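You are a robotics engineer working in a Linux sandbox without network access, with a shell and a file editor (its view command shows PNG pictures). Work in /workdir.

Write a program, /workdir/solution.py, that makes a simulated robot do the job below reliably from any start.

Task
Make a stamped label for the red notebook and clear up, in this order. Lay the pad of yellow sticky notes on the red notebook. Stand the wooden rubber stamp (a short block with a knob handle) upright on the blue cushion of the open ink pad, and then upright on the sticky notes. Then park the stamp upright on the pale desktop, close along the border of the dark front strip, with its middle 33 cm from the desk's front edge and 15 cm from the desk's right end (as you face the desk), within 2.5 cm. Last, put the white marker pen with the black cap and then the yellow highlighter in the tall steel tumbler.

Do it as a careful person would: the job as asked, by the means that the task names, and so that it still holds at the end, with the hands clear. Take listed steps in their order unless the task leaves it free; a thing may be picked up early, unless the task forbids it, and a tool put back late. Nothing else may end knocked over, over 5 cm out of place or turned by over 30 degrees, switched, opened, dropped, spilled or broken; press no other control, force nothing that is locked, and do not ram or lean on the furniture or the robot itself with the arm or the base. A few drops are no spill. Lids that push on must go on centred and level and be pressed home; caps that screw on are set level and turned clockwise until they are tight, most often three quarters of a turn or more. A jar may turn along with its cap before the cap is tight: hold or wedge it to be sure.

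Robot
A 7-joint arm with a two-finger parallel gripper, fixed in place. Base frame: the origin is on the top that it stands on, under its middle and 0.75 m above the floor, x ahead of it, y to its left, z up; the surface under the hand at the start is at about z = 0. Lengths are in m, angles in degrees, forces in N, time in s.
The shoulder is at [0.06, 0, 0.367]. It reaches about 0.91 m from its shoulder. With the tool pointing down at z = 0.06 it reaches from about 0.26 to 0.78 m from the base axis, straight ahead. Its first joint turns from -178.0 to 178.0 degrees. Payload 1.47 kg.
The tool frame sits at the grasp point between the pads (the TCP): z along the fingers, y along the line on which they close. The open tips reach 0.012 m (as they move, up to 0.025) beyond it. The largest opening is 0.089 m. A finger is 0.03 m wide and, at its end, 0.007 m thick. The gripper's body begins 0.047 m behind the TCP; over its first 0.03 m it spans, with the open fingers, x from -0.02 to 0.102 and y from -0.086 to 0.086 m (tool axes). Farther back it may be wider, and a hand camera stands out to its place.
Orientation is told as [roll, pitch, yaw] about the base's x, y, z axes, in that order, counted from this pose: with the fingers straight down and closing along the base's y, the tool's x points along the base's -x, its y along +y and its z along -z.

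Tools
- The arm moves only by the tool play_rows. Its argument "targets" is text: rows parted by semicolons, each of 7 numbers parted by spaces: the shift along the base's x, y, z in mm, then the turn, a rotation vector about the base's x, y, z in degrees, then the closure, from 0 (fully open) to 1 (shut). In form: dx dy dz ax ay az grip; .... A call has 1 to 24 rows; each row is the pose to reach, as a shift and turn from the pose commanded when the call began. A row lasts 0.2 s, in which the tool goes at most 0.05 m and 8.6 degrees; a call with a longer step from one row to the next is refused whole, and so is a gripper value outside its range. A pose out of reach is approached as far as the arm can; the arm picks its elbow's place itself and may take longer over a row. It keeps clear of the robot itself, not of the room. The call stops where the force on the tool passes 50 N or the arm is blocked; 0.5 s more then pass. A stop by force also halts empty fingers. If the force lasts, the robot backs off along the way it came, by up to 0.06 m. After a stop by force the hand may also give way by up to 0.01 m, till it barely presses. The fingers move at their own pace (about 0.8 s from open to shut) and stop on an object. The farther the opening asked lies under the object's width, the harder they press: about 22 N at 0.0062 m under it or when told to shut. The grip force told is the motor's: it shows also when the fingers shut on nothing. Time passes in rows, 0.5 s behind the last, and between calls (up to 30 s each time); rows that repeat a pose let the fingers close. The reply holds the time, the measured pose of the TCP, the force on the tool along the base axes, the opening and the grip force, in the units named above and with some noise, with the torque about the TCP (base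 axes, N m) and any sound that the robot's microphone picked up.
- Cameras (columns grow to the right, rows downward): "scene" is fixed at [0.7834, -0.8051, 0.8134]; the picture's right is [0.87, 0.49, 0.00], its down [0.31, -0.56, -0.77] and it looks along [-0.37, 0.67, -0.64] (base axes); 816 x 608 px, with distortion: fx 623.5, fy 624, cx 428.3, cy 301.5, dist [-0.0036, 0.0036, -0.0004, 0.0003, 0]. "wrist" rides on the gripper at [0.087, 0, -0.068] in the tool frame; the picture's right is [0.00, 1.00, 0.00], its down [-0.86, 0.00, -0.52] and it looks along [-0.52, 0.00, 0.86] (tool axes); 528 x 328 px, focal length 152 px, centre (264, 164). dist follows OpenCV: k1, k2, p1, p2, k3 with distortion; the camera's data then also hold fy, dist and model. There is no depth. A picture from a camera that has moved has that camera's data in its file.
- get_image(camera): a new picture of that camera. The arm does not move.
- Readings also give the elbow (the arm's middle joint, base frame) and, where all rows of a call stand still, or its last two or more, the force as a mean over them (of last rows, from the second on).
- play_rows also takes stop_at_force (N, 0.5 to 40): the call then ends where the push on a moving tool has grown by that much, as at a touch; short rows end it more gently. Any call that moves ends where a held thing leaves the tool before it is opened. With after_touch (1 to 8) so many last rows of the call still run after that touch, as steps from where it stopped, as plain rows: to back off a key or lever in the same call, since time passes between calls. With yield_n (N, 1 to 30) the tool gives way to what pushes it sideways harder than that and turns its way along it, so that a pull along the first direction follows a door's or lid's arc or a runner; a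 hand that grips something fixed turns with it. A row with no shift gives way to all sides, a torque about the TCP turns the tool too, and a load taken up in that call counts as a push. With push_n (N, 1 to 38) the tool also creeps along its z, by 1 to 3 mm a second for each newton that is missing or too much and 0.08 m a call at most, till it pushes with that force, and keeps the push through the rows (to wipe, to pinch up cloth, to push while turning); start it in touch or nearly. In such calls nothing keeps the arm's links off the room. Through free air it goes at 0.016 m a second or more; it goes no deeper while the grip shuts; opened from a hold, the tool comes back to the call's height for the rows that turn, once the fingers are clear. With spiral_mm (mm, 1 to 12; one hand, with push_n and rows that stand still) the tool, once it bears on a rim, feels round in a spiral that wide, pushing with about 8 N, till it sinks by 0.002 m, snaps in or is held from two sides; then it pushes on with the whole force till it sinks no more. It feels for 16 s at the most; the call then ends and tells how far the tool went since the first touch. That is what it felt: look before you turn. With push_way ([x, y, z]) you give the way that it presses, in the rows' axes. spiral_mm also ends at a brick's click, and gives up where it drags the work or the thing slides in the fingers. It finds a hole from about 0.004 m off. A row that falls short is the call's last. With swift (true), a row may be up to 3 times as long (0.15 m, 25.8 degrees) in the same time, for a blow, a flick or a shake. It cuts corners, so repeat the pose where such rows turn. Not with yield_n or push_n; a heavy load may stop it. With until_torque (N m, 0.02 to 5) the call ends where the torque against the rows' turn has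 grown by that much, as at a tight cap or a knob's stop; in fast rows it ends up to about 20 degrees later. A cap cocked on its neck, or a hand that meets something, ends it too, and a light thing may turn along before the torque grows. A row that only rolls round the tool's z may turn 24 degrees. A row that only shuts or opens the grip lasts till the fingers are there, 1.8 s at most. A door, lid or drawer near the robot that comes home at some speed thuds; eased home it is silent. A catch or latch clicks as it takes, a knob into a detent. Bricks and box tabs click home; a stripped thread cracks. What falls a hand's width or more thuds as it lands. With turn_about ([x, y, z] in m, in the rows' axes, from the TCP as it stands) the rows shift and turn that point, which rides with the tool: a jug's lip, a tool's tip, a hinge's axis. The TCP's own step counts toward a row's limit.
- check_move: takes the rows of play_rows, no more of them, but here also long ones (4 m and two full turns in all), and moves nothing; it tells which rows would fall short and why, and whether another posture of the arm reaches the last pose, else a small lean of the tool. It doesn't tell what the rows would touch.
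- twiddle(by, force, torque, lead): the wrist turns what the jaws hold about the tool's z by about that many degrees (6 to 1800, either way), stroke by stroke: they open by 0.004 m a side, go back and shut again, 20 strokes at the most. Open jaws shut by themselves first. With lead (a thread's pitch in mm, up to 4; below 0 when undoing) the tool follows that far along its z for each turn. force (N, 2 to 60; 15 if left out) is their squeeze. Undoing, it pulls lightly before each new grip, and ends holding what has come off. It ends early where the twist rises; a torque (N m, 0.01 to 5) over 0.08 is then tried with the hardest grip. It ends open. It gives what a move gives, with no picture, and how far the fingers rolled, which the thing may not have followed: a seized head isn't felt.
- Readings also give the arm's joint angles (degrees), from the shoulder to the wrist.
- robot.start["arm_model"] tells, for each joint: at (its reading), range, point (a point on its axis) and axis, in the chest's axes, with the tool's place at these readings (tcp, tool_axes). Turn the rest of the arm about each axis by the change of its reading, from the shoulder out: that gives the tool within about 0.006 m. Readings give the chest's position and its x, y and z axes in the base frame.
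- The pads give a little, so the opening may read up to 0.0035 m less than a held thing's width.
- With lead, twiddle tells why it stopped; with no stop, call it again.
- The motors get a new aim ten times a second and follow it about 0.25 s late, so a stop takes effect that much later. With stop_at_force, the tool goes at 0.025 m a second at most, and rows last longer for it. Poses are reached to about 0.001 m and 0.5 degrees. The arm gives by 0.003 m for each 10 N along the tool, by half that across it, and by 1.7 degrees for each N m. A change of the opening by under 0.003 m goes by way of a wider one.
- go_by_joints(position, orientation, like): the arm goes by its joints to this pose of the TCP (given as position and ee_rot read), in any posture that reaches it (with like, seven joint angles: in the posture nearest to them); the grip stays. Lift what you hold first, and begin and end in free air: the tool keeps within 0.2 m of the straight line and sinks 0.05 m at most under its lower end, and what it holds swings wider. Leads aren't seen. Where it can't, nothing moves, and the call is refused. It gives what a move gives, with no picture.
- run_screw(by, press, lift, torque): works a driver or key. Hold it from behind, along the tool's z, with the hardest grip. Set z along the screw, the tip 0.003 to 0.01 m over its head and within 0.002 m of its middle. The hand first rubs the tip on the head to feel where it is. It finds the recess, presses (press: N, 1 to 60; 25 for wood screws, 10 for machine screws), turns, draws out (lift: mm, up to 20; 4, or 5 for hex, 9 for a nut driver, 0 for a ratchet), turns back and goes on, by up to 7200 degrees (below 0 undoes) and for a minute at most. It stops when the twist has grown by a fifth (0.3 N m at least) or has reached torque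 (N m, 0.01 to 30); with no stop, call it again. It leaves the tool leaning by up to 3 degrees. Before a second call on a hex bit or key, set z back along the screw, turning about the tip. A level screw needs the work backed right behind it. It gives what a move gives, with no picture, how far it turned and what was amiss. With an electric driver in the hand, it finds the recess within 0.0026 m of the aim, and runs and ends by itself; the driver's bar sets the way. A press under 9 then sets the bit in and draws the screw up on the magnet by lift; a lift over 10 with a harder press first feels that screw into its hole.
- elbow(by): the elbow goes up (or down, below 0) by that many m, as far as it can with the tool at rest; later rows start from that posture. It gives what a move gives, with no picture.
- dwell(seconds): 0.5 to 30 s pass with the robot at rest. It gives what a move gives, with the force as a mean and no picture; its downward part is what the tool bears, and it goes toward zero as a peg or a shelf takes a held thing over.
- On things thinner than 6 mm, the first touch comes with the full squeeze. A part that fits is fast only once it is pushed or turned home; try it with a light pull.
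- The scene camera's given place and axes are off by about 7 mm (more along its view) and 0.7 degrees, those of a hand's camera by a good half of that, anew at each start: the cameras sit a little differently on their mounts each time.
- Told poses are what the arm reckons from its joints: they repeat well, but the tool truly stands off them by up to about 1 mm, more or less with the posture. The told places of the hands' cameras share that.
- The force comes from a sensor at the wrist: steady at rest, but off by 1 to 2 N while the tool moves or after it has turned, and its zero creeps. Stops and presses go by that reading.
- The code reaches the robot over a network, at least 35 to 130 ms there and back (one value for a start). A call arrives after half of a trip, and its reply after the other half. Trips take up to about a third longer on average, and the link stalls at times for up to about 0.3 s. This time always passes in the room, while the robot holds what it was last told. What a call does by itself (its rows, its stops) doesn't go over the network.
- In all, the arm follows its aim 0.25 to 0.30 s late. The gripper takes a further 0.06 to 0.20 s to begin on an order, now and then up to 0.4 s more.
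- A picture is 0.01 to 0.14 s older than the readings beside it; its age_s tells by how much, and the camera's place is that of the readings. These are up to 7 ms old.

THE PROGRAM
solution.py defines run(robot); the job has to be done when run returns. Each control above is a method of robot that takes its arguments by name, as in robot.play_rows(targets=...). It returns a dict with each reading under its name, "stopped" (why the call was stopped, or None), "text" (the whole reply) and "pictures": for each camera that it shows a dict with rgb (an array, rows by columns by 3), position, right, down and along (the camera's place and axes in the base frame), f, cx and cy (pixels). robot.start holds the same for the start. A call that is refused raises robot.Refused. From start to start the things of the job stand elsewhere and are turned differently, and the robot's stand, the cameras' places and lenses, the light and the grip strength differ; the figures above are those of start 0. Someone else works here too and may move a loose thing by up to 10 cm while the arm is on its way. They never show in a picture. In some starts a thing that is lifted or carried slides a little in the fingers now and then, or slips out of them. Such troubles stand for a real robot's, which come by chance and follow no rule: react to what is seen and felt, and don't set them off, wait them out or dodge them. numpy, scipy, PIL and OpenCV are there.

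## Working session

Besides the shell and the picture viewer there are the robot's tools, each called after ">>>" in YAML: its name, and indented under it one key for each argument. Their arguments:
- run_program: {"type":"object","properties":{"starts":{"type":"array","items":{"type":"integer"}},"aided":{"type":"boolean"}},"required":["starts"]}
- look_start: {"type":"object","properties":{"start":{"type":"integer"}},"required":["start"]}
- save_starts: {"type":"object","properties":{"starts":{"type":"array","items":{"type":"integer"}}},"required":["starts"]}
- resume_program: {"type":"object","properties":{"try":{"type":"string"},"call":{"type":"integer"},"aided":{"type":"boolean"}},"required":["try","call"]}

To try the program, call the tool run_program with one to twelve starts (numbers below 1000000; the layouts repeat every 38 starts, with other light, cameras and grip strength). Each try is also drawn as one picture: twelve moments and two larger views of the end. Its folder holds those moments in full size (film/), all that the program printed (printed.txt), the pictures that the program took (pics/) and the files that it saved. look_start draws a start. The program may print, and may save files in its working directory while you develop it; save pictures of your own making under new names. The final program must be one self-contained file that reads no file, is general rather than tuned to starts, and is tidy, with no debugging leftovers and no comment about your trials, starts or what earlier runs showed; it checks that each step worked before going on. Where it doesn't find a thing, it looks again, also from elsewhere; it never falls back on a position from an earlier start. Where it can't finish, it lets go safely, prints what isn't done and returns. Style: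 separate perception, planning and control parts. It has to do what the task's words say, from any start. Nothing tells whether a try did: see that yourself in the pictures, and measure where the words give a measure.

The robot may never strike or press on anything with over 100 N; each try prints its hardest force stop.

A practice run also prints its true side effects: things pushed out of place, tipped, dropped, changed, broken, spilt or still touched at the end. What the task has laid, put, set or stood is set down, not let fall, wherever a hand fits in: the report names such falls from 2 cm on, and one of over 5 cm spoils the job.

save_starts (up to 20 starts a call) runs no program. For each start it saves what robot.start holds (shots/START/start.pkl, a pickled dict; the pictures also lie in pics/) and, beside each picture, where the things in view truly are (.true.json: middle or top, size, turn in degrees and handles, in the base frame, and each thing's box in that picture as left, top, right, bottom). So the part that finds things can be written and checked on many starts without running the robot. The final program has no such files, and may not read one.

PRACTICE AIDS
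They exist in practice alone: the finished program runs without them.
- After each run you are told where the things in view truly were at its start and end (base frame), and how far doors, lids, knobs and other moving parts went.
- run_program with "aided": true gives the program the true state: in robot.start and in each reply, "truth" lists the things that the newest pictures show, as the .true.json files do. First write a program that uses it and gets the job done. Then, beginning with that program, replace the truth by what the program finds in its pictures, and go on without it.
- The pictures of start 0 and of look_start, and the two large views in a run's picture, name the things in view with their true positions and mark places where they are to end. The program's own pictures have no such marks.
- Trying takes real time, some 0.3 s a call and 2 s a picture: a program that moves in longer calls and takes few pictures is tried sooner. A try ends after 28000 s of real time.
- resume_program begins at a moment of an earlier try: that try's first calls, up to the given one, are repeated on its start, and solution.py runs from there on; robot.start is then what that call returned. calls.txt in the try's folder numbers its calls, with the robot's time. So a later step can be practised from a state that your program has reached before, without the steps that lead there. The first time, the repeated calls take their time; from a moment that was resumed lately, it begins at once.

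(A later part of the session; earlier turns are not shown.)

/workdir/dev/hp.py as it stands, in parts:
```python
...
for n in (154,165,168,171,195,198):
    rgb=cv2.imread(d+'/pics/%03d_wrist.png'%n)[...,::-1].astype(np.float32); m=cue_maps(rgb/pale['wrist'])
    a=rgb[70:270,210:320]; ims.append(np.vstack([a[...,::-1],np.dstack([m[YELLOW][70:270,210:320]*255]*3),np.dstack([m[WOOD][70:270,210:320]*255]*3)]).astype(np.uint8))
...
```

>>> run_program:
  starts: [288,326,341,304,305,306,307,308,309,310,311,312]
  aided: false

```text
start 288: the program ran to its end; ended at 330 s after 186 calls; force stops 0; side effects: none; picture: runs/051_start288/film.png
truly, at the start (base frame, m): sticky notes middle [0.309, -0.752, 0.005], turned 24.0 degrees; notebook middle [0.156, -0.392, 0.007], turned -13.0 degrees; rubber stamp middle [0.359, -0.288, 0.039], turned -45.0 degrees; ink pad top [0.476, -0.412, 0.014], turned -109.0 degrees; marker pen middle [0.124, -0.081, 0.009], turned 48.0 degrees; steel tumbler middle [0.24, -0.17, 0.08], turned -42.0 degrees; highlighter middle [-0.168, -0.331, 0.009], turned -83.0 degrees
truly, at the end (base frame, m): sticky notes middle [0.161, -0.393, 0.018], turned 57.0 degrees; notebook middle [0.156, -0.392, 0.007], turned -13.0 degrees; rubber stamp middle [0.454, -0.536, 0.039], turned -45.0 degrees; ink pad top [0.476, -0.412, 0.014], turned -109.0 degrees; marker pen middle [0.246, -0.176, 0.072], turned 144.0 degrees; steel tumbler middle [0.24, -0.17, 0.08], turned -42.0 degrees; highlighter middle [0.241, -0.149, 0.065], turned 113.0 degrees
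truly, parts that move: black disc case lid turns from 0 (shut) to 170 (open) degrees: -0 at the start, -0 to -0 on the way, -0 at the end; right charger spring contact slides from 0 (shut) to 4 (open) mm: -0 at the start, -0 to -0 on the way, -0 at the end; white disc case lid turns from 0 (shut) to 170 (open) degrees: -0 at the start, -0 to -0 on the way, -0 at the end; disc write button slides from 0 (shut) to 2 (open) mm: -0 at the start, -0 to -0 on the way, -0 at the end; left charger spring contact slides from 0 (shut) to 4 (open) mm: -0 at the start, -0 to -0 on the way, -0 at the end; disc writer lid turns from 0 (shut) to 100 (open) degrees: -0 at the start, -0 to -0 on the way, -0 at the end
Trouble: can't see the marker pen in the fingers.

start 326: the program ran to its end; ended at 303 s after 183 calls; force stops 0; side effects: none; picture: runs/051_start326/film.png
truly, at the start (base frame, m): sticky notes middle [0.309, -0.752, 0.005], turned 24.0 degrees; notebook middle [0.156, -0.392, 0.007], turned -13.0 degrees; rubber stamp middle [0.359, -0.288, 0.039], turned -45.0 degrees; ink pad top [0.476, -0.413, 0.014], turned -109.0 degrees; marker pen middle [0.124, -0.081, 0.009], turned 48.0 degrees; steel tumbler middle [0.24, -0.17, 0.08], turned -42.0 degrees; highlighter middle [-0.168, -0.331, 0.009], turned -83.0 degrees
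truly, at the end (base frame, m): sticky notes middle [0.158, -0.393, 0.018], turned 58.0 degrees; notebook middle [0.156, -0.392, 0.007], turned -13.0 degrees; rubber stamp middle [0.456, -0.537, 0.039], turned -45.0 degrees; ink pad top [0.476, -0.412, 0.014], turned -109.0 degrees; marker pen middle [0.249, -0.181, 0.072], turned 129.0 degrees; steel tumbler middle [0.24, -0.17, 0.08], turned -42.0 degrees
truly, parts that move: black disc case lid turns from 0 (shut) to 170 (open) degrees: -0 at the start, -0 to -0 on the way, -0 at the end; disc write button slides from 0 (shut) to 2 (open) mm: -0 at the start, -0 to -0 on the way, -0 at the end; right charger spring contact slides from 0 (shut) to 4 (open) mm: -0 at the start, -0 to -0 on the way, -0 at the end; white disc case lid turns from 0 (shut) to 170 (open) degrees: -0 at the start, -0 to -0 on the way, -0 at the end; disc writer lid turns from 0 (shut) to 100 (open) degrees: -0 at the start, -0 to -0 on the way, -0 at the end; left charger spring contact slides from 0 (shut) to 4 (open) mm: -0 at the start, -0 to -0 on the way, -0 at the end
Trouble: can't see the marker pen in the fingers.

start 341: the program ran to its end; ended at 268 s after 161 calls; force stops 0; side effects: none; picture: runs/051_start341/film.png
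truly, at the start (base frame, m): sticky notes middle [0.799, -0.343, 0.005], turned -113.0 degrees; notebook middle [0.372, -0.288, 0.007], turned 139.0 degrees; rubber stamp middle [0.608, -0.193, 0.039], turned 0.0 degrees; ink pad top [0.635, 0.114, 0.014], turned 101.0 degrees; marker pen middle [0.379, -0.068, 0.009], turned 179.0 degrees; steel tumbler middle [0.558, -0.05, 0.08], turned -20.0 degrees; highlighter middle [0.183, -0.019, 0.009], turned -96.0 degrees
truly, at the end (base frame, m): sticky notes middle [0.371, -0.287, 0.018], turned -151.0 degrees; notebook middle [0.372, -0.288, 0.007], turned 139.0 degrees; rubber stamp middle [0.702, -0.06, 0.039], turned 1.0 degrees; ink pad top [0.635, 0.114, 0.014], turned 101.0 degrees; marker pen middle [0.57, -0.05, 0.072], turned 169.0 degrees; steel tumbler middle [0.558, -0.05, 0.08], turned -20.0 degrees; highlighter middle [0.545, -0.035, 0.065], turned 64.0 degrees
truly, parts that move: black disc case lid turns from 0 (shut) to 170 (open) degrees: -0 at the start, -0 to -0 on the way, -0 at the end; right charger spring contact slides from 0 (shut) to 4 (open) mm: -0 at the start, -0 to -0 on the way, -0 at the end; white disc case lid turns from 0 (shut) to 170 (open) degrees: -0 at the start, -0 to -0 on the way, -0 at the end; disc write button slides from 0 (shut) to 2 (open) mm: -0 at the start, -0 to -0 on the way, -0 at the end; left charger spring contact slides from 0 (shut) to 4 (open) mm: -0 at the start, -0 to -0 on the way, -0 at the end; disc writer lid turns from 0 (shut) to 100 (open) degrees: -0 at the start, -0 to -0 on the way, -0 at the end

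start 304: the program ran to its end; ended at 310 s after 183 calls; force stops 0; side effects: none; picture: runs/051_start304/film.png
truly, at the start (base frame, m): sticky notes middle [0.655, -0.348, 0.005], turned 160.0 degrees; notebook middle [0.453, -0.243, 0.007], turned 99.0 degrees; rubber stamp middle [0.756, -0.152, 0.039], turned 0.0 degrees; ink pad top [0.713, 0.104, 0.014], turned -150.0 degrees; marker pen middle [0.375, 0.082, 0.009], turned -151.0 degrees; steel tumbler middle [0.516, 0.063, 0.08], turned 106.0 degrees; highlighter middle [0.139, -0.174, 0.009], turned -82.0 degrees
truly, at the end (base frame, m): sticky notes middle [0.454, -0.241, 0.018], turned -80.0 degrees; notebook middle [0.453, -0.243, 0.007], turned 99.0 degrees; rubber stamp middle [0.751, -0.058, 0.039], turned -178.0 degrees; ink pad top [0.712, 0.104, 0.014], turned -149.0 degrees; marker pen middle [0.528, 0.062, 0.072], turned -3.0 degrees; steel tumbler middle [0.516, 0.063, 0.08], turned 106.0 degrees; highlighter middle [0.503, 0.074, 0.065], turned 128.0 degrees
truly, parts that move: black disc case lid turns from 0 (shut) to 170 (open) degrees: -0 at the start, -0 to -0 on the way, -0 at the end; right charger spring contact slides from 0 (shut) to 4 (open) mm: -0 at the start, -0 to -0 on the way, -0 at the end; white disc case lid turns from 0 (shut) to 170 (open) degrees: -0 at the start, -0 to -0 on the way, -0 at the end; disc write button slides from 0 (shut) to 2 (open) mm: -0 at the start, -0 to -0 on the way, -0 at the end; disc writer lid turns from 0 (shut) to 100 (open) degrees: -0 at the start, -0 to -0 on the way, -0 at the end; left charger spring contact slides from 0 (shut) to 4 (open) mm: -0 at the start, -0 to -0 on the way, -0 at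 the end
Trouble: the rubber stamp slipped out of the fingers.

start 305: the program ran to its end; ended at 311 s after 196 calls; force stops 0; side effects: none; picture: runs/051_start305/film.png
truly, at the start (base frame, m): sticky notes middle [0.614, -0.363, 0.005], turned 169.0 degrees; notebook middle [0.58, -0.176, 0.007], turned 32.0 degrees; rubber stamp middle [0.838, -0.18, 0.039], turned 0.0 degrees; ink pad top [0.697, 0.11, 0.014], turned -123.0 degrees; desk right wing top [0.1, 0.02, 0.0], turned 0.0 degrees; marker pen middle [0.559, 0.094, 0.009], turned 55.0 degrees; steel tumbler middle [0.378, 0.123, 0.08], turned 113.0 degrees; highlighter middle [0.293, -0.232, 0.009], turned 83.0 degrees
truly, at the end (base frame, m): sticky notes middle [0.582, -0.176, 0.018], turned -148.0 degrees; notebook middle [0.58, -0.176, 0.007], turned 32.0 degrees; rubber stamp middle [0.8, -0.059, 0.039], turned -180.0 degrees; ink pad top [0.696, 0.109, 0.014], turned -123.0 degrees; desk right wing top [0.1, 0.02, 0.0], turned 0.0 degrees; marker pen middle [0.38, 0.122, 0.072], turned -176.0 degrees; steel tumbler middle [0.378, 0.123, 0.08], turned 113.0 degrees; highlighter middle [0.362, 0.131, 0.065], turned 153.0 degrees
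truly, parts that move: right charger spring contact slides from 0 (shut) to 4 (open) mm: -0 at the start, -0 to -0 on the way, -0 at the end; disc write button slides from 0 (shut) to 2 (open) mm: -0 at the start, -0 to -0 on the way, -0 at the end; black disc case lid turns from 0 (shut) to 170 (open) degrees: -0 at the start, -0 to -0 on the way, -0 at the end; white disc case lid turns from 0 (shut) to 170 (open) degrees: -0 at the start, -0 to -0 on the way, -0 at the end; left charger spring contact slides from 0 (shut) to 4 (open) mm: -0 at the start, -0 to -0 on the way, -0 at the end; disc writer lid turns from 0 (shut) to 100 (open) degrees: -0 at the start, -0 to -0 on the way, -0 at the end
Trouble: the sticky notes slipped out of the fingers.
Trouble: the highlighter slipped out of the fingers.

start 306: the program ran to its end; ended at 411 s after 254 calls; force stops 0; side effects: none; picture: runs/051_start306/film.png
truly, at the start (base frame, m): sticky notes middle [0.871, -0.123, 0.005], turned 9.0 degrees; notebook middle [0.486, -0.223, 0.007], turned -63.0 degrees; rubber stamp middle [0.844, -0.247, 0.039], turned 0.0 degrees; ink pad top [0.649, 0.071, 0.014], turned -109.0 degrees; desk right wing top [0.1, 0.02, 0.0], turned 0.0 degrees; marker pen middle [0.378, 0.079, 0.009], turned 113.0 degrees; steel tumbler middle [0.524, -0.026, 0.08], turned 124.0 degrees; highlighter middle [0.159, -0.222, 0.009], turned 71.0 degrees; rechargeable cell middle [0.467, 0.199, 0.007], turned -6.0 degrees; right charger spring contact middle [0.418, 0.306, 0.02], slid to -0.0 (shut 0.0, open 0.004); left charger spring contact middle [0.382, 0.306, 0.02], slid to -0.0 (shut 0.0, open 0.004); disc write button middle [0.244, 0.2, 0.032],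 slid to -0.0 (shut 0.0, open 0.002); rechargeable cell middle [0.488, 0.184, 0.007], turned 5.0 degrees; battery charger middle [0.4, 0.289, 0.012], turned 0.0 degrees; rechargeable cell middle [0.523, 0.21, 0.007], turned -9.0 degrees; rechargeable cell middle [0.507, 0.3, 0.007], turned 24.0 degrees
truly, at the end (base frame, m): sticky notes middle [0.49, -0.225, 0.018], turned 97.0 degrees; notebook middle [0.486, -0.223, 0.007], turned -63.0 degrees; rubber stamp middle [0.801, -0.058, 0.039], turned -1.0 degrees; ink pad top [0.649, 0.07, 0.014], turned -109.0 degrees; desk right wing top [0.1, 0.02, 0.0], turned 0.0 degrees; marker pen middle [0.516, -0.014, 0.072], turned 124.0 degrees; steel tumbler middle [0.524, -0.026, 0.08], turned 124.0 degrees; highlighter middle [0.518, -0.04, 0.065], turned -38.0 degrees
truly, parts that move: right charger spring contact slides from 0 (shut) to 4 (open) mm: -0 at the start, -0 to -0 on the way, -0 at the end; left charger spring contact slides from 0 (shut) to 4 (open) mm: -0 at the start, -0 to -0 on the way, -0 at the end; disc write button slides from 0 (shut) to 2 (open) mm: -0 at the start, -0 to -0 on the way, -0 at the end; white disc case lid turns from 0 (shut) to 170 (open) degrees: -0 at the start, -0 to -0 on the way, -0 at the end; black disc case lid turns from 0 (shut) to 170 (open) degrees: -0 at the start, -0 to -0 on the way, -0 at the end; disc writer lid turns from 0 (shut) to 100 (open) degrees: -0 at the start, -0 to -0 on the way, -0 at the end
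Trouble: the rubber stamp slipped out of the fingers.
Trouble: can't find a way to put down the rubber stamp.
Trouble: the highlighter slipped out of the fingers.

start 307: the program ran to its end; ended at 276 s after 164 calls; force stops 0; side effects: none; picture: runs/051_start307/film.png
truly, at the start (base frame, m): sticky notes middle [0.888, -0.133, 0.005], turned -98.0 degrees; notebook middle [0.556, -0.139, 0.007], turned -115.0 degrees; rubber stamp middle [0.752, -0.175, 0.039], turned 0.0 degrees; ink pad top [0.693, 0.027, 0.014], turned -3.0 degrees; desk right wing top [0.1, 0.02, 0.0], turned 0.0 degrees; marker pen middle [0.273, 0.06, 0.009], turned 151.0 degrees; steel tumbler middle [0.506, 0.037, 0.08], turned -104.0 degrees; highlighter middle [0.233, -0.301, 0.009], turned 132.0 degrees; rechargeable cell middle [0.467, 0.199, 0.007], turned -6.0 degrees; battery charger middle [0.4, 0.289, 0.012], turned 0.0 degrees; rechargeable cell middle [0.488, 0.184, 0.007], turned 5.0 degrees; rechargeable cell middle [0.523, 0.21, 0.007], turned -9.0 degrees; rechargeable cell middle [0.507, 0.3, 0.007], turned 24.0 degrees; black disc case lid middle [0.63, 0.26, 0.009], turned to -0.0 degrees (shut 0.0, open 170.0); blank disc middle [0.63, 0.26, 0.005], turned 20.0 degrees; disc write button middle [0.244, 0.2, 0.032], slid to -0.0 (shut 0.0, open 0.002)
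truly, at the end (base frame, m): sticky notes middle [0.556, -0.142, 0.018], turned 145.0 degrees; notebook middle [0.556, -0.139, 0.007], turned -115.0 degrees; rubber stamp middle [0.8, -0.058, 0.039], turned 180.0 degrees; ink pad top [0.693, 0.027, 0.014], turned -3.0 degrees; desk right wing top [0.1, 0.02, 0.0], turned 0.0 degrees; steel tumbler middle [0.506, 0.037, 0.08], turned -104.0 degrees; highlighter middle [0.492, 0.053, 0.065], turned 107.0 degrees
truly, parts that move: black disc case lid turns from 0 (shut) to 170 (open) degrees: -0 at the start, -0 to -0 on the way, -0 at the end; disc write button slides from 0 (shut) to 2 (open) mm: -0 at the start, -0 to -0 on the way, -0 at the end; right charger spring contact slides from 0 (shut) to 4 (open) mm: -0 at the start, -0 to -0 on the way, -0 at the end; white disc case lid turns from 0 (shut) to 170 (open) degrees: -0 at the start, -0 to -0 on the way, -0 at the end; disc writer lid turns from 0 (shut) to 100 (open) degrees: -0 at the start, -0 to -0 on the way, -0 at the end; left charger spring contact slides from 0 (shut) to 4 (open) mm: -0 at the start, -0 to -0 on the way, -0 at the end

start 308: the program ran to its end; ended at 269 s after 166 calls; force stops 0; side effects: none; picture: runs/051_start308/film.png
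truly, at the start (base frame, m): sticky notes middle [0.73, -0.114, 0.005], turned 157.0 degrees; notebook middle [0.536, -0.168, 0.007], turned -135.0 degrees; rubber stamp middle [0.688, -0.333, 0.039], turned 0.0 degrees; ink pad top [0.853, 0.09, 0.014], turned -114.0 degrees; marker pen middle [0.313, 0.088, 0.009], turned -140.0 degrees; steel tumbler middle [0.618, 0.112, 0.08], turned -120.0 degrees; highlighter middle [0.201, -0.196, 0.009], turned 89.0 degrees
truly, at the end (base frame, m): sticky notes middle [0.534, -0.171, 0.018], turned 45.0 degrees; notebook middle [0.536, -0.168, 0.007], turned -135.0 degrees; rubber stamp middle [0.851, -0.06, 0.039], turned 180.0 degrees; ink pad top [0.853, 0.09, 0.014], turned -114.0 degrees; desk right wing top [0.15, 0.02, 0.0], turned 0.0 degrees; steel tumbler middle [0.618, 0.112, 0.08], turned -120.0 degrees
truly, parts that move: disc write button slides from 0 (shut) to 2 (open) mm: -0 at the start, -0 to -0 on the way, -0 at the end; right charger spring contact slides from 0 (shut) to 4 (open) mm: -0 at the start, -0 to -0 on the way, -0 at the end; left charger spring contact slides from 0 (shut) to 4 (open) mm: -0 at the start, -0 to -0 on the way, -0 at the end; black disc case lid turns from 0 (shut) to 170 (open) degrees: -0 at the start, -0 to -0 on the way, -0 at the end; white disc case lid turns from 0 (shut) to 170 (open) degrees: -0 at the start, -0 to -0 on the way, -0 at the end; disc writer lid turns from 0 (shut) to 100 (open) degrees: -0 at the start, -0 to -0 on the way, -0 at the end

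start 309: the program ran to its end; ended at 260 s after 156 calls; force stops 0; side effects: none; picture: runs/051_start309/film.png
truly, at the start (base frame, m): sticky notes middle [0.742, -0.35, 0.005], turned -91.0 degrees; notebook middle [0.571, -0.221, 0.007], turned -162.0 degrees; rubber stamp middle [0.776, -0.262, 0.039], turned 0.0 degrees; ink pad top [0.873, 0.07, 0.014], turned 82.0 degrees; desk right wing top [0.15, 0.02, 0.0], turned 0.0 degrees; marker pen middle [0.442, -0.014, 0.009], turned 179.0 degrees; steel tumbler middle [0.577, 0.017, 0.08], turned 97.0 degrees; highlighter middle [0.325, -0.083, 0.009], turned -10.0 degrees
truly, at the end (base frame, m): sticky notes middle [0.568, -0.22, 0.018], turned 8.0 degrees; notebook middle [0.571, -0.221, 0.007], turned -162.0 degrees; rubber stamp middle [0.851, -0.059, 0.039], turned -180.0 degrees; ink pad top [0.872, 0.07, 0.014], turned 82.0 degrees; desk right wing top [0.15, 0.02, 0.0], turned 0.0 degrees; marker pen middle [0.577, 0.016, 0.072], turned -52.0 degrees; steel tumbler middle [0.577, 0.017, 0.08], turned 97.0 degrees
truly, parts that move: disc write button slides from 0 (shut) to 2 (open) mm: -0 at the start, -0 to -0 on the way, -0 at the end; right charger spring contact slides from 0 (shut) to 4 (open) mm: -0 at the start, -0 to -0 on the way, -0 at the end; left charger spring contact slides from 0 (shut) to 4 (open) mm: -0 at the start, -0 to -0 on the way, -0 at the end; black disc case lid turns from 0 (shut) to 170 (open) degrees: -0 at the start, -0 to -0 on the way, -0 at the end; white disc case lid turns from 0 (shut) to 170 (open) degrees: -0 at the start, -0 to -0 on the way, -0 at the end; disc writer lid turns from 0 (shut) to 100 (open) degrees: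 -0 at the start, -0 to -0 on the way, -0 at the end

start 310: the program ran to its end; ended at 276 s after 184 calls; force stops 0; side effects: none; picture: runs/051_start310/film.png
truly, at the start (base frame, m): sticky notes middle [0.84, -0.233, 0.005], turned -35.0 degrees; notebook middle [0.642, -0.182, 0.007], turned 174.0 degrees; rubber stamp middle [0.783, -0.077, 0.039], turned 0.0 degrees; ink pad top [0.609, 0.074, 0.014], turned -164.0 degrees; desk right wing top [0.1, 0.02, 0.0], turned 0.0 degrees; marker pen middle [0.231, -0.015, 0.009], turned 64.0 degrees; steel tumbler middle [0.337, 0.128, 0.08], turned 37.0 degrees; highlighter middle [0.278, -0.16, 0.009], turned 96.0 degrees
truly, at the end (base frame, m): sticky notes middle [0.641, -0.183, 0.018], turned -96.0 degrees; notebook middle [0.642, -0.182, 0.007], turned 174.0 degrees; rubber stamp middle [0.802, -0.059, 0.039], turned 1.0 degrees; ink pad top [0.609, 0.074, 0.014], turned -164.0 degrees; desk right wing top [0.1, 0.02, 0.0], turned 0.0 degrees; steel tumbler middle [0.337, 0.128, 0.08], turned 37.0 degrees
truly, parts that move: right charger spring contact slides from 0 (shut) to 4 (open) mm: -0 at the start, -0 to -0 on the way, -0 at the end; disc write button slides from 0 (shut) to 2 (open) mm: -0 at the start, -0 to -0 on the way, -0 at the end; black disc case lid turns from 0 (shut) to 170 (open) degrees: -0 at the start, -0 to -0 on the way, -0 at the end; white disc case lid turns from 0 (shut) to 170 (open) degrees: -0 at the start, -0 to -0 on the way, -0 at the end; left charger spring contact slides from 0 (shut) to 4 (open) mm: -0 at the start, -0 to -0 on the way, -0 at the end; disc writer lid turns from 0 (shut) to 100 (open) degrees: -0 at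 the start, -0 to -0 on the way, -0 at the end
Trouble: the sticky notes slipped out of the fingers.

start 311: the program ran to its end; ended at 285 s after 168 calls; force stops 0; side effects: none; picture: runs/051_start311/film.png
truly, at the start (base frame, m): sticky notes middle [0.754, -0.308, 0.005], turned -128.0 degrees; notebook middle [0.45, -0.2, 0.007], turned 0.0 degrees; rubber stamp middle [0.75, -0.078, 0.039], turned 0.0 degrees; ink pad top [0.789, 0.107, 0.014], turned 114.0 degrees; marker pen middle [0.433, 0.017, 0.009], turned -27.0 degrees; steel tumbler middle [0.248, 0.098, 0.08], turned -46.0 degrees; highlighter middle [0.32, -0.203, 0.009], turned -121.0 degrees; right charger spring contact middle [0.368, 0.306, 0.02], slid to -0.0 (shut 0.0, open 0.004); rechargeable cell middle [0.457, 0.3, 0.007], turned 24.0 degrees; rechargeable cell middle [0.473, 0.21, 0.007], turned -9.0 degrees; rechargeable cell middle [0.417, 0.199, 0.007], turned -6.0 degrees; rechargeable cell middle [0.438, 0.184, 0.007], turned 5.0 degrees; battery charger middle [0.35, 0.289, 0.012], turned 0.0 degrees; black disc case lid middle [0.58, 0.26, 0.009], turned to -0.0 degrees (shut 0.0, open 170.0); blank disc middle [0.58, 0.26, 0.005], turned 20.0 degrees; disc case middle [0.579, 0.268, 0.004], turned 4.0 degrees
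truly, at the end (base frame, m): sticky notes middle [0.455, -0.199, 0.018], turned 0.0 degrees; notebook middle [0.45, -0.2, 0.007], turned 0.0 degrees; rubber stamp middle [0.752, -0.059, 0.039], turned 179.0 degrees; ink pad top [0.79, 0.107, 0.014], turned 114.0 degrees; marker pen middle [0.254, 0.099, 0.072], turned -162.0 degrees; steel tumbler middle [0.248, 0.098, 0.08], turned -46.0 degrees; highlighter middle [0.231, 0.111, 0.065], turned 113.0 degrees
truly, parts that move: right charger spring contact slides from 0 (shut) to 4 (open) mm: -0 at the start, -0 to -0 on the way, -0 at the end; black disc case lid turns from 0 (shut) to 170 (open) degrees: -0 at the start, -0 to -0 on the way, -0 at the end; white disc case lid turns from 0 (shut) to 170 (open) degrees: -0 at the start, -0 to -0 on the way, -0 at the end; disc write button slides from 0 (shut) to 2 (open) mm: -0 at the start, -0 to -0 on the way, -0 at the end; disc writer lid turns from 0 (shut) to 100 (open) degrees: -0 at the start, -0 to -0 on the way, -0 at the end; left charger spring contact slides from 0 (shut) to 4 (open) mm: -0 at the start, -0 to -0 on the way, -0 at the end
Trouble: the sticky notes slipped out of the fingers.

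start 312: the program ran to its end; ended at 274 s after 157 calls; force stops 0; side effects: none; picture: runs/051_start312/film.png
truly, at the start (base frame, m): sticky notes middle [0.599, -0.182, 0.005], turned 0.0 degrees; notebook middle [0.562, -0.339, 0.007], turned 89.0 degrees; rubber stamp middle [0.655, -0.09, 0.039], turned 0.0 degrees; ink pad top [0.623, 0.02, 0.014], turned -84.0 degrees; desk right wing top [0.1, 0.02, 0.0], turned 0.0 degrees; marker pen middle [0.342, -0.015, 0.009], turned -140.0 degrees; steel tumbler middle [0.496, 0.079, 0.08], turned 106.0 degrees; highlighter middle [0.304, 0.091, 0.009], turned 157.0 degrees; disc write button middle [0.244, 0.2, 0.032], slid to -0.0 (shut 0.0, open 0.002); rechargeable cell middle [0.488, 0.184, 0.007], turned 5.0 degrees
truly, at the end (base frame, m): sticky notes middle [0.562, -0.336, 0.018], turned 0.0 degrees; notebook middle [0.562, -0.339, 0.007], turned 89.0 degrees; rubber stamp middle [0.801, -0.06, 0.039], turned 0.0 degrees; ink pad top [0.623, 0.02, 0.014], turned -84.0 degrees; desk right wing top [0.1, 0.02, 0.0], turned 0.0 degrees; marker pen middle [0.491, 0.071, 0.071], turned 60.0 degrees; steel tumbler middle [0.496, 0.079, 0.08], turned 106.0 degrees
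truly, parts that move: disc write button slides from 0 (shut) to 2 (open) mm: -0 at the start, -0 to -0 on the way, -0 at the end; right charger spring contact slides from 0 (shut) to 4 (open) mm: -0 at the start, -0 to -0 on the way, -0 at the end; black disc case lid turns from 0 (shut) to 170 (open) degrees: -0 at the start, -0 to -0 on the way, -0 at the end; white disc case lid turns from 0 (shut) to 170 (open) degrees: -0 at the start, -0 to -0 on the way, -0 at the end; left charger spring contact slides from 0 (shut) to 4 (open) mm: -0 at the start, -0 to -0 on the way, -0 at the end; disc writer lid turns from 0 (shut) to 100 (open) degrees: -0 at the start, -0 to -0 on the way, -0 at the end
```

```bash
cd /workdir; md5sum solution.py runs/051_start288/solution.py; cp solution.py old/solution_051.py; rm -rf old/src_v10; cp -r src old/src_v10
cat > /tmp/ends.txt <<'E'
288 0.476 -0.412 0.161 -0.393 0.24 -0.17
326 0.476 -0.412 0.158 -0.393 0.24 -0.17
341 0.635 0.114 0.371 -0.287 0.558 -0.05
304 0.712 0.104 0.454 -0.241 0.516 0.063
305 0.696 0.109 0.582 -0.176 0.378 0.123
306 0.649 0.07 0.49 -0.225 0.524 -0.026
307 0.693 0.027 0.556 -0.142 0.506 0.037
308 0.853 0.09 0.534 -0.171 0.618 0.112
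309 0.872 0.07 0.568 -0.22 0.577 0.017
310 0.609 0.074 0.641 -0.183 0.337 0.128
311 0.79 0.107 0.455 -0.199 0.248 0.098
312 0.623 0.02 0.562 -0.336 0.496 0.079
E
cd dev; export OMP_NUM_THREADS=1 OPENBLAS_NUM_THREADS=1; python3 ver.py 051 0 999; ls -la /tmp/ver.jpg; for s in 288 326; do ls ../runs/051_start$s/pics/*.png | xargs -n1 basename | sed 's/_wrist.png/w/;s/_scene.png/s/' | tr '\n' ' '; echo; done
```

```text
0af8a375a2ed4d96d7595f984f258330  solution.py
0af8a375a2ed4d96d7595f984f258330  runs/051_start288/solution.py
-rw-r--r-- 1 agent agent 236453 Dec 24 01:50 /tmp/ver.jpg
000s 000w 004w 005s 007w 008s 010w 011s 014w 017w 021w 026w 030w 031s 038w 041w 045w 048w 053w 055w 056s 063w 066w 068w 072w 077w 079w 080s 087w 090w 093w 097w 102w 104w 105s 112w 115w 119w 123w 127w 131w 136w 137s 139w 140s 143w 144s 153w 155w 158w 161w 165w 169w 170s 174w 180w 182w 185w 187w 190w 195w 198w 199s 203w 207w 210w 212w 
000s 000w 004w 005s 007w 008s 010w 011s 014w 017w 021w 025w 029w 030s 037w 040w 044w 047w 052w 054w 055s 062w 065w 068w 072w 077w 079w 080s 087w 090w 094w 097w 102w 104w 105s 112w 115w 119w 123w 127w 131w 136w 137s 139w 140s 143w 144s 149w 151w 153w 157w 161w 165w 166s 170w 176w 178w 181w 183w 187w 191w 194w 195s 199w 203w 206w 208w 
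```

View /tmp/ver.jpg

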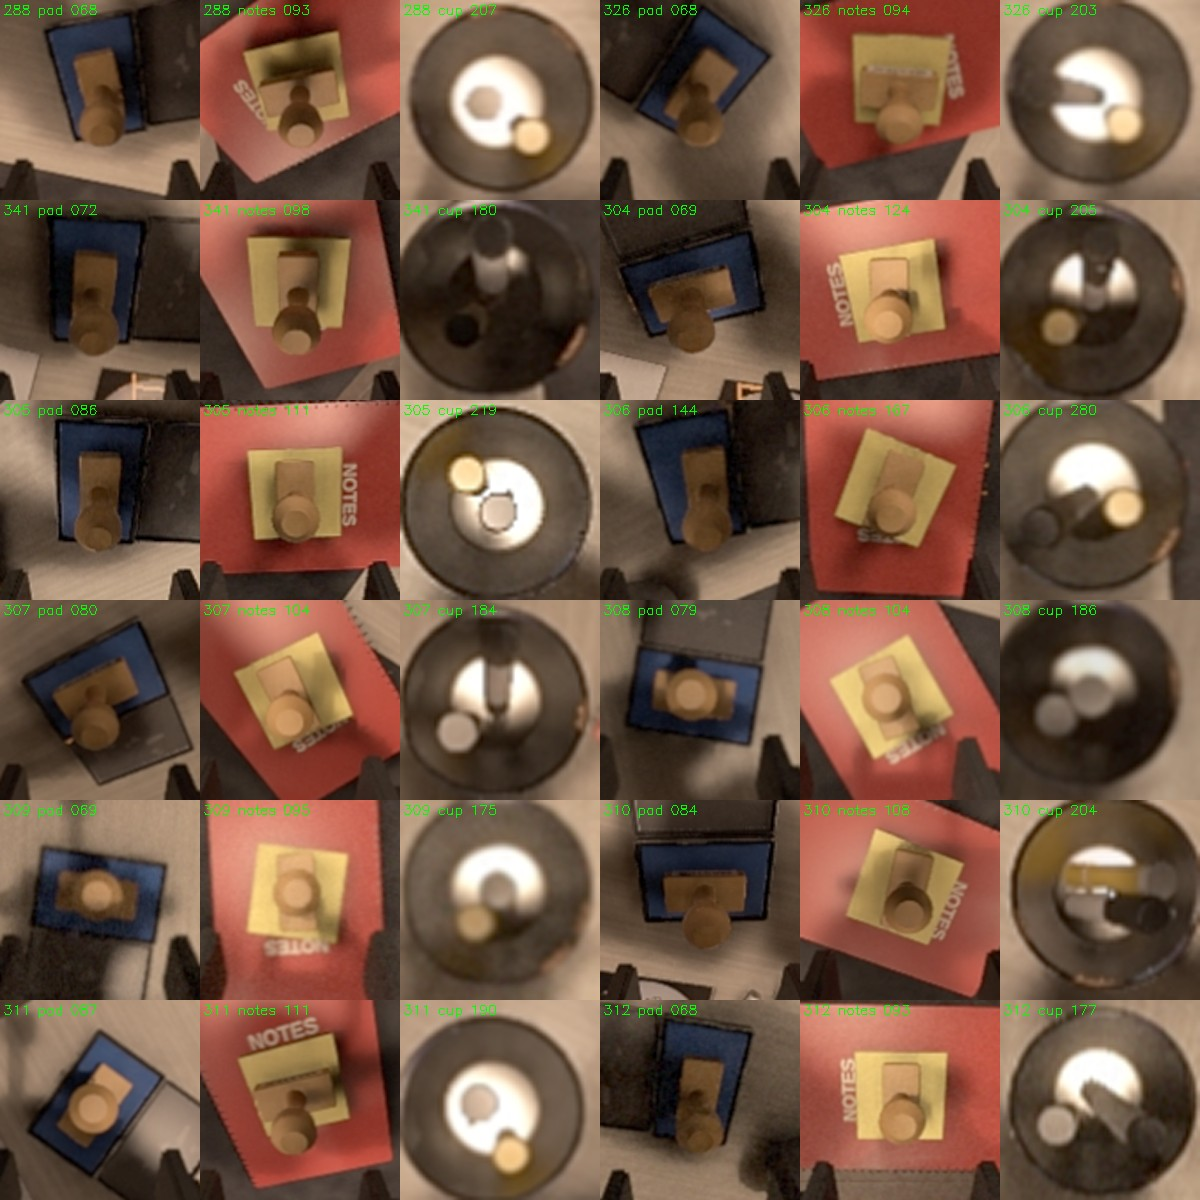

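```bash
cd /workdir/dev; python3 sheet.py 051_start288 4 123w 127w 131w 136w 137s 139w 140s 143w 144s 153w 155w 158w 161w 165w 169w 174w; cat ../src/c_transfer.py | sed -n 1,140p
```

```text
GROUND_GAP = 0.0013


def pinch(spot, azimuth, tilt, flip, width, depth):
    """Tool pose whose fingers, tilted along a low thing, reach a depth below a spot on it."""
    corner = np.clip(tilt / deg(25), -1, 1) * FINGER_HALF_WIDTH
    ahead = fingertip(width) * np.sin(tilt) - corner * np.cos(tilt)
    drop = fingertip(width) * np.cos(tilt) + FINGER_HALF_WIDTH * abs(np.sin(tilt))
    return tool_pose(spot - ahead * heading(azimuth) + (drop - depth) * Z, azimuth, tilt, flip)


def lying_frame(origin, axis):
    """Frame whose x runs along an axis and whose y is level."""
    across = unit(np.cross(Z, axis))
    return pose(origin, np.column_stack([axis, across, np.cross(axis, across)]))


def notes_grips(place):
    for azimuth, tilt, back in itertools.product(
            deg([0, 90, 180, 270]), deg([-12, 0, 12, 24, 34, 42, 50, 56]), (0, 0.014, 0.026)):
        tool = pinch(-back * heading(azimuth), azimuth, tilt, 0, HELD_WIDTH[NOTES], -GROUND_GAP)
        yield place @ tool, 0.6 * abs(tilt) + 25 * back + 2000 * back ** 2


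def standing_grips(place):
    knob = apply(place, KNOB_HEIGHT * Z[None])[0]
    for azimuth, tilt, deep in itertools.product(deg(np.arange(0, 360, 15)), deg([0, 15, 30, 45, 58]), (0.006, 0.016)):
        yield tool_pose(knob, azimuth, tilt) @ pose(-deep * Z), 0.5 * tilt + 100 * (deep - 0.006)


def clear_of(spheres, openings, found):
    """Those of some grips whose hand keeps off some spheres as it closes."""
    hand = np.vstack([hand_spheres(opening) for opening in openings])
    return [(tool, cost) for tool, cost in found if mutual_gap(carried(tool, hand), spheres) > -0.002]


def knob_grips(place, opening):
    """Grips on a fallen stamp's knob."""
    knob, width = apply(place, KNOB_HEIGHT * Z[None])[0], HELD_WIDTH[STAMP]
    found = [(pinch(knob, bearing(-place[:3, 2]) + skew, tilt, flip, width, depth),
              abs(tilt - deg(45)) + 2 * abs(skew) + 300 * (0.012 - depth))
             for skew, tilt, flip, depth in itertools.product(
                 deg([0, -20, 20]), deg([-20, 0, 20, 32, 45, 58]), (0, np.pi), (0.012, 0.008))]
    return clear_of(carried(place, thing_spheres(STAMP)[:-2]), (opening, width), found)


def block_grips(place, axis, opening):
    """Grips on a fallen stamp's block, across one of its axes."""
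    half, found = np.divide(BLOCK, 2), []
    top = apply(place, half[2] * Z[None])[0] + np.abs(place[2, :3]) @ half * Z
    for side, skew, tilt, back, depth in itertools.product(
            deg([90, -90]), deg([0, -18, 18]), deg([0, 20, 35, 48, 58]), (0, 0.75), (0.022, 0.012)):
        way = heading(bearing(place[:3, axis]) + side)
        spot = top - back * (np.abs(way @ place[:3, :3]) @ half) * way
        found.append((pinch(spot, bearing(way) + skew, tilt, 0, BLOCK[axis], depth),
                      tilt + 5 * abs(skew) + back + 100 * (0.022 - depth)))
    return clear_of(carried(place, thing_spheres(STAMP)[-2:]), (opening, BLOCK[axis]), found)


def pen_grips(name, place, opening, skews):
    """Grips near the ends; a skewed one swings the pen round as the fingers close."""
    length, width, _ = SIZE[name]
    for end, inset, tilt, flip, lean, skew in itertools.product(
            (1, -1), (0.012, 0.017, 0.04), deg([-20, 0, 15, 30, 38, 45, 55, 63]), (0, np.pi), deg([0, -12, 12]), skews):
        along = end * place[:3, 0]
        depth = width / 2 - GROUND_GAP - (opening / 2 + 0.003) * abs(np.sin(lean))
        frame = lying_frame(place[:3, 3] + (length / 2 - inset) * along, -along) @ turn(Z, skew) @ turn(X, lean)
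        yield (frame @ pinch(np.zeros(3), 0.0, tilt, flip, width, depth),
               10 * abs(lean) + abs(tilt - deg(30)) + 0.4 * flip + 2 * (inset < 0.015) + 5 * abs(skew))


def grips(name, place):
    """Ways of taking a thing, the plainest first: the fingers' opening before and after, tool poses and costs."""
    opening, width = OPEN_WIDTH[name], HELD_WIDTH[name]
    if name in PENS:
        ways = [(opening, width, list(pen_grips(name, place, opening, deg(skews))))
                for opening, skews in ((opening, [0]), (0.042, [-14, 14]), (0.05, [-28, 28]), (0.06, [-40, 40]))]
    elif name == NOTES:
        ways = [(opening, width, list(notes_grips(place)))]
    elif place[2, 2] > np.cos(deg(40)):
        ways = [(opening, width, list(standing_grips(place)))]
    else:
        ways = [(0.052, width, knob_grips(place, 0.052))]
        ways += [(BLOCK[axis] + 0.028, BLOCK[axis], block_grips(place, axis, BLOCK[axis] + 0.028))
                 for axis in (1, 0, 2) if abs(place[2, axis]) < 0.4]
    return [(opening, width, *map(np.array, zip(*found))) for opening, width, found in ways if found]


def pressing_spots(name, place, out):
    """Points on a thing's top at which a fingertip can drag it."""
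    length, width, height = SIZE[name]
    if name == NOTES:
        return [place[:3, 3] + height * Z - back * heading(out) for back in (0.012, 0.024)]
    if name in PENS:
        return [place[:3, 3] + width / 2 * Z + part * length * place[:3, 0] for part in (-0.42, -0.25, 0.25, 0.42)]
    return [apply(place, BLOCK_HEIGHT / 2 * Z[None])[0] + width / 2 * Z] if abs(place[2, 1]) > 0.9 else []


@dataclass
class Spot:
    """Goal for a thing that is set down on another one (base) or on the desk (no base).

    It is aimed at the offset, or up to the slack beside it, and counts within the tolerance.
    Alignment is the cost of a turn away from the offset's, or from whole periods on.
    """
    base: str
    offset: np.ndarray
    slack: float
    tolerance: float
    period: float = np.pi
    alignment: float = 0.05

    @property
    def support(self):
        return self.base

    def frame(self, places):
        return places[self.base] @ self.offset if self.base else self.offset

    def poses(self, places, load):
        """For each turn, the two poses that are least off the aim and least close to other things.

        Where the fingers reach below the sticky notes, they go down only till they touch; other things might tip.
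        """
        frame, turns, swings = self.frame(places), deg(np.arange(0, 360, 10)), deg(np.arange(-180, 180, 45))
        shifts = np.vstack([np.zeros(3), self.slack * heading(bearing(-frame[:3, 3]) + swings)])
        poses = np.array([pose(frame[:3, 3]) @ turn(Z, angle) @ pose(axes=frame[:3, :3]) for angle in turns])
        poses = np.array([shifted(poses, shift) for shift in shifts])
        others = [prism for name, place in places.items() if name not in (load.name, self.base)
                  for prism in thing_prisms(name, place)]
        costs = (np.append(0, 1 + 0.1 * np.abs(swings))[:, None]
                 + self.alignment * np.minimum((wrap(turns, self.period) / deg(20)) ** 2, 3)
                 + 4 * shortfall(least_gap(carried(poses, thing_spheres(load.name)), STAND + others), 0.006))
        fingers = carried(np.linalg.inv(load.in_hand), finger_spheres(load.opening))
        overhang = (fingers[:, 3] - fingers[:, 2]).max()
        if load.name == NOTES and overhang < 0.016:
            poses = shifted(poses, max(overhang + GROUND_GAP, 0) * Z)
        elif self.base and overhang > 0.004:
```

View /tmp/ex.jpg

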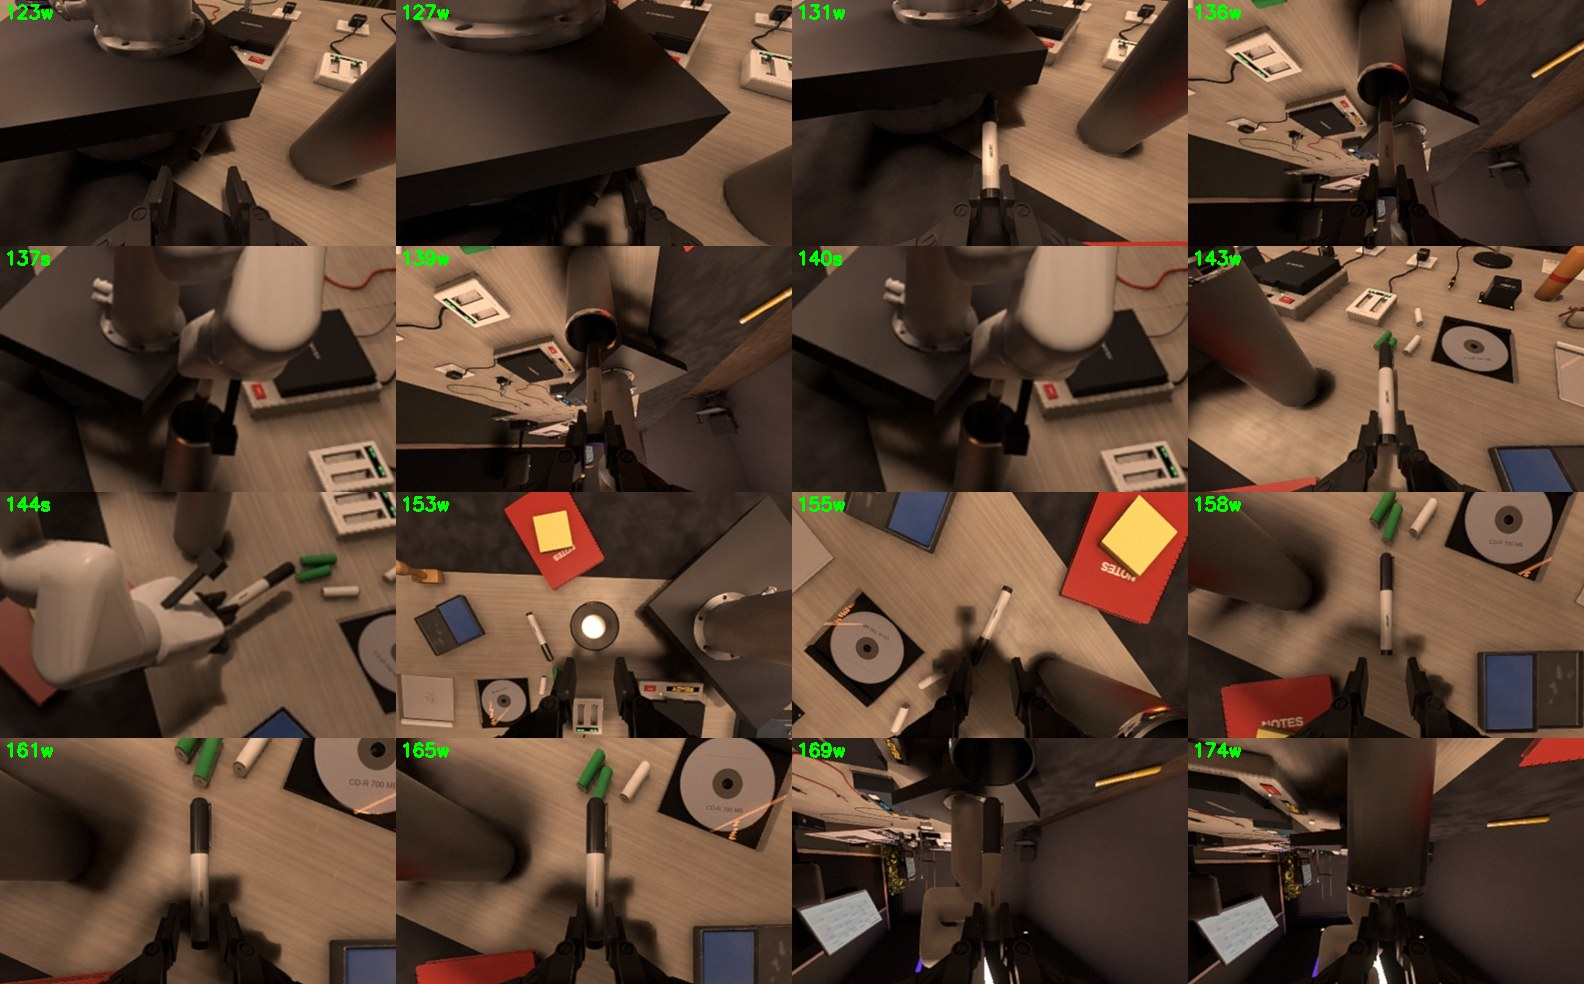

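```bash
cd /workdir; grep -n "def asides" -A42 src/c_transfer.py; sed -n 140,175p src/c_transfer.py; grep -n "def puts" -A40 src/c_transfer.py
```

```text
315:    def asides(self, name, place):
316-        """Goals on a free part of the desk, for gripping a thing anew; a fallen stamp may be just turned round."""
317-        rest = resting_poses(name)[0][0]
318-        spots = np.vstack([self.arm.shoulder * (1, 1, 0) + reach * heading(deg(np.arange(0, 360, 5)))
319-                           for reach in np.arange(0.3, 0.6, 0.03)])
320-        turned = np.array([[pose(spot) @ turn(Z, angle) @ rest for spot in spots] for angle in (0, np.pi / 2)])
321-        ways = np.linalg.norm((spots - place[:3, 3])[:, :2], axis=1)
322-        costs = self._awkwardness(name, turned).sum(0) + ways + 3 * shortfall(ways, 0.1)
323-        goals = [Spot(None, pose(spots[costs.argmin()]) @ rest, 0.02, 0.05, alignment=0)]
324-        if name == STAMP and place[2, 2] < 0.5:
325-            goals.append(Spot(None, self._turned_round(place, spots, costs), 0.02, 0.05, 2 * np.pi, 2.0))
326-        return goals
327-
328-    def _drags_nothing_else(self, station):
329-        """Whether the fingertips would miss the things that must stay put, even if they slid down to the desktop."""
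330-        fingers = finger_spheres(0.0)
331-        tips = carried(np.linspace(station.tool, station.exit, 5), fingers[fingers[:, 3] < 0.005])
332-        tips[..., 2] -= (tips[..., 2] - tips[..., 3]).min()
333-        return all(least_gap(tips, thing_prisms(name, place)).min() > 0.01
334-                   for name, place in self.world.places().items() if name not in HELD_WIDTH)
335-
336-    def pulls(self, name):
337-        """Stations for drawing a lying thing into easier reach with the shut fingers on its top; best first."""
338-        place, prisms = self.world.places()[name], self.obstacles(name)
339-        out = self.arm.outward(place[:3, 3])
340-        shifts = 0.06 * heading(out + deg(np.arange(0, 360, 20)))
341-        tracks = np.array([[shifted(place, part * shift) for part in (0, 0.25, 0.5, 1)] for shift in shifts])
342-        gaps, gains = least_gap(carried(tracks, thing_spheres(name)), prisms), self._awkwardness(name, tracks)
343-        free = gaps[:, 1:].min(1) > np.minimum(gaps[:, 0], 0.008)
344-        ways = cheapest(np.where(free & (gains[:, -1] < gains[:, 0] - 0.1), gains[:, -1], np.inf), 5)
345-        presses = [(pinch(spot, out + swing, tilt, 0, 0.0, 0.0), abs(tilt - deg(30)) + 0.3 * abs(swing))
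346-                   for spot in pressing_spots(name, place, out) for swing in deg([0, -90, 90, 180])
347-                   for tilt in deg([0, 20, 30, 40, 50, 56, 62])]
348-        if not presses:
349-            return
350-        tools, costs = map(np.array, zip(*presses))
351-        shut = Load(0.0)
352-        joints, effort = self.rate(tools, shut, prisms)
353-        for way, k in itertools.product(ways, cheapest(costs + effort, 4)):
354-            station = self._station(tools[k], joints[k], self.retreats(tools[k]), shut, [shifts[way]], shut, prisms)
355-            if station and self._drags_nothing_else(station):
356-                yield station
357-
        elif self.base and overhang > 0.004:
            costs += np.inf
        best = np.argsort(costs, 0)[:2], np.arange(len(turns))
        return poses[best].reshape(-1, 4, 4), costs[best].ravel()

    def approaches(self, place):
        return [0.05 * Z, 0.025 * Z, 0.016 * Z]

    def holds(self, places, name):
        frame, place = self.frame(places), places[name]
        return np.linalg.norm((place - frame)[:2, 3]) < self.tolerance and place[2, 2] > np.cos(deg(12))

    def skew(self, places, name):
        return abs(wrap(yaw_of(places[name]) - yaw_of(self.frame(places)), self.period))


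@dataclass
class Inside:
    """Goal for a pen: in the tumbler as deep as the fingers can follow, its ends off to one side."""
    length: float
    side: float
    lower_offset: float
    upper_offset: float

    base, support = TUMBLER, None
    RIM_GAP = 0.006

    def poses(self, places, load):
        hand, way, length = np.linalg.inv(load.in_hand), heading(self.side), self.length
        stand = (pose(places[TUMBLER][:3, 3] + self.lower_offset * way + TUMBLER_FLOOR * Z)
                 @ turn(np.cross(Z, way), (self.upper_offset - self.lower_offset) / length) @ pose(length / 2 * Z))
        upright = turn(Y, -np.copysign(np.pi / 2, hand[0, 3]))
        poses = np.array([stand @ turn(Z, angle) @ upright for angle in deg(np.arange(0, 360, 15))])
        spheres = carried(poses @ hand, hand_spheres(load.loosened().opening))
        rises, wall = np.arange(0.03, 0.12, 0.003), thing_prisms(TUMBLER, places[TUMBLER])
        barred = np.array([least_gap(spheres + (0, 0, rise, 0), wall) < self.RIM_GAP for rise in rises])
265:    def puts(self, load, goal, now, steady=False):
266-        """Stations for putting a held thing at its goal, best first; steady favours the tool's present turn."""
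267-        tools, joints, costs = self._rate_goal(load, goal, now)
268-        if steady:
269-            costs += 10 * Rotation.from_matrix(tools[:, :3, :3] @ self.arm.tool(now)[:3, :3].T).magnitude()
270-        return filter(None, (self._put(load, goal, tools[k], joints[k]) for k in cheapest(costs, 12)))
271-
272-    def transfers(self, name, goal):
273-        """Stations for taking a thing and for putting it at its goal, with their cost; best first."""
274-        for way in grips(name, self.world.places()[name]):
275-            yield from self._transfers(name, goal, *way)
276-
277-    def _transfers(self, name, goal, opening, width, tools, costs):
278-        joints, effort = self.rate(tools, Load(opening), self.obstacles(name))
279-        costs = costs + effort
280-        waiting, options = list(cheapest(costs, len(costs))), []
281-        while waiting or options:
282-            batch, waiting = waiting[:self.GRIP_BATCH], waiting[self.GRIP_BATCH:]
283-            for k in batch:
284-                load = Load(width, name, gripped(name, self.world.places()[name], tools[k], width)[0])
285-                ends, end_joints, end_costs = self._rate_goal(load, goal, joints[k])
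286-                options += [(costs[k] + end_costs[j], k, load, ends[j], end_joints[j]) for j in cheapest(end_costs, 2)]
287-            options.sort(key=lambda option: option[0])
288-            while options and (not waiting or options[0][0] < costs[waiting[0]] + 3):
289-                total, k, load, end, end_joints = options.pop(0)
290-                pick = self._pick(load, opening, tools[k], joints[k])
291-                put = pick and self._put(load, goal, end, end_joints)
292-                if put:
293-                    yield pick, put, total
294-
295-    def _awkwardness(self, name, places):
296-        """How hard a thing is to get at in some poses: far out, near other things, under the stand or at an edge."""
297-        spheres, prisms = carried(places, thing_spheres(name)), self.obstacles(name)
298-        reach = np.linalg.norm((places[..., :3, 3] - self.arm.shoulder)[..., :2], axis=-1)
299-        return (8 * np.clip(reach - 0.5, 0, None) + 2 * shortfall(least_gap(spheres, prisms), 0.06)
300-                + 3 * shortfall(least_gap(spheres, [replace(STAND[0], bottom=0)]), 0.12)
301-                + 3 * shortfall(self.world.desk.inset(spheres[..., :3]).min(-1), 0.08))
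302-
303-    def _turned_round(self, place, spots, costs):
304-        """The pose, on one of some spots, from which a fallen stamp is stood up most easily."""
305-        lying = resting_way(STAMP, place)
```

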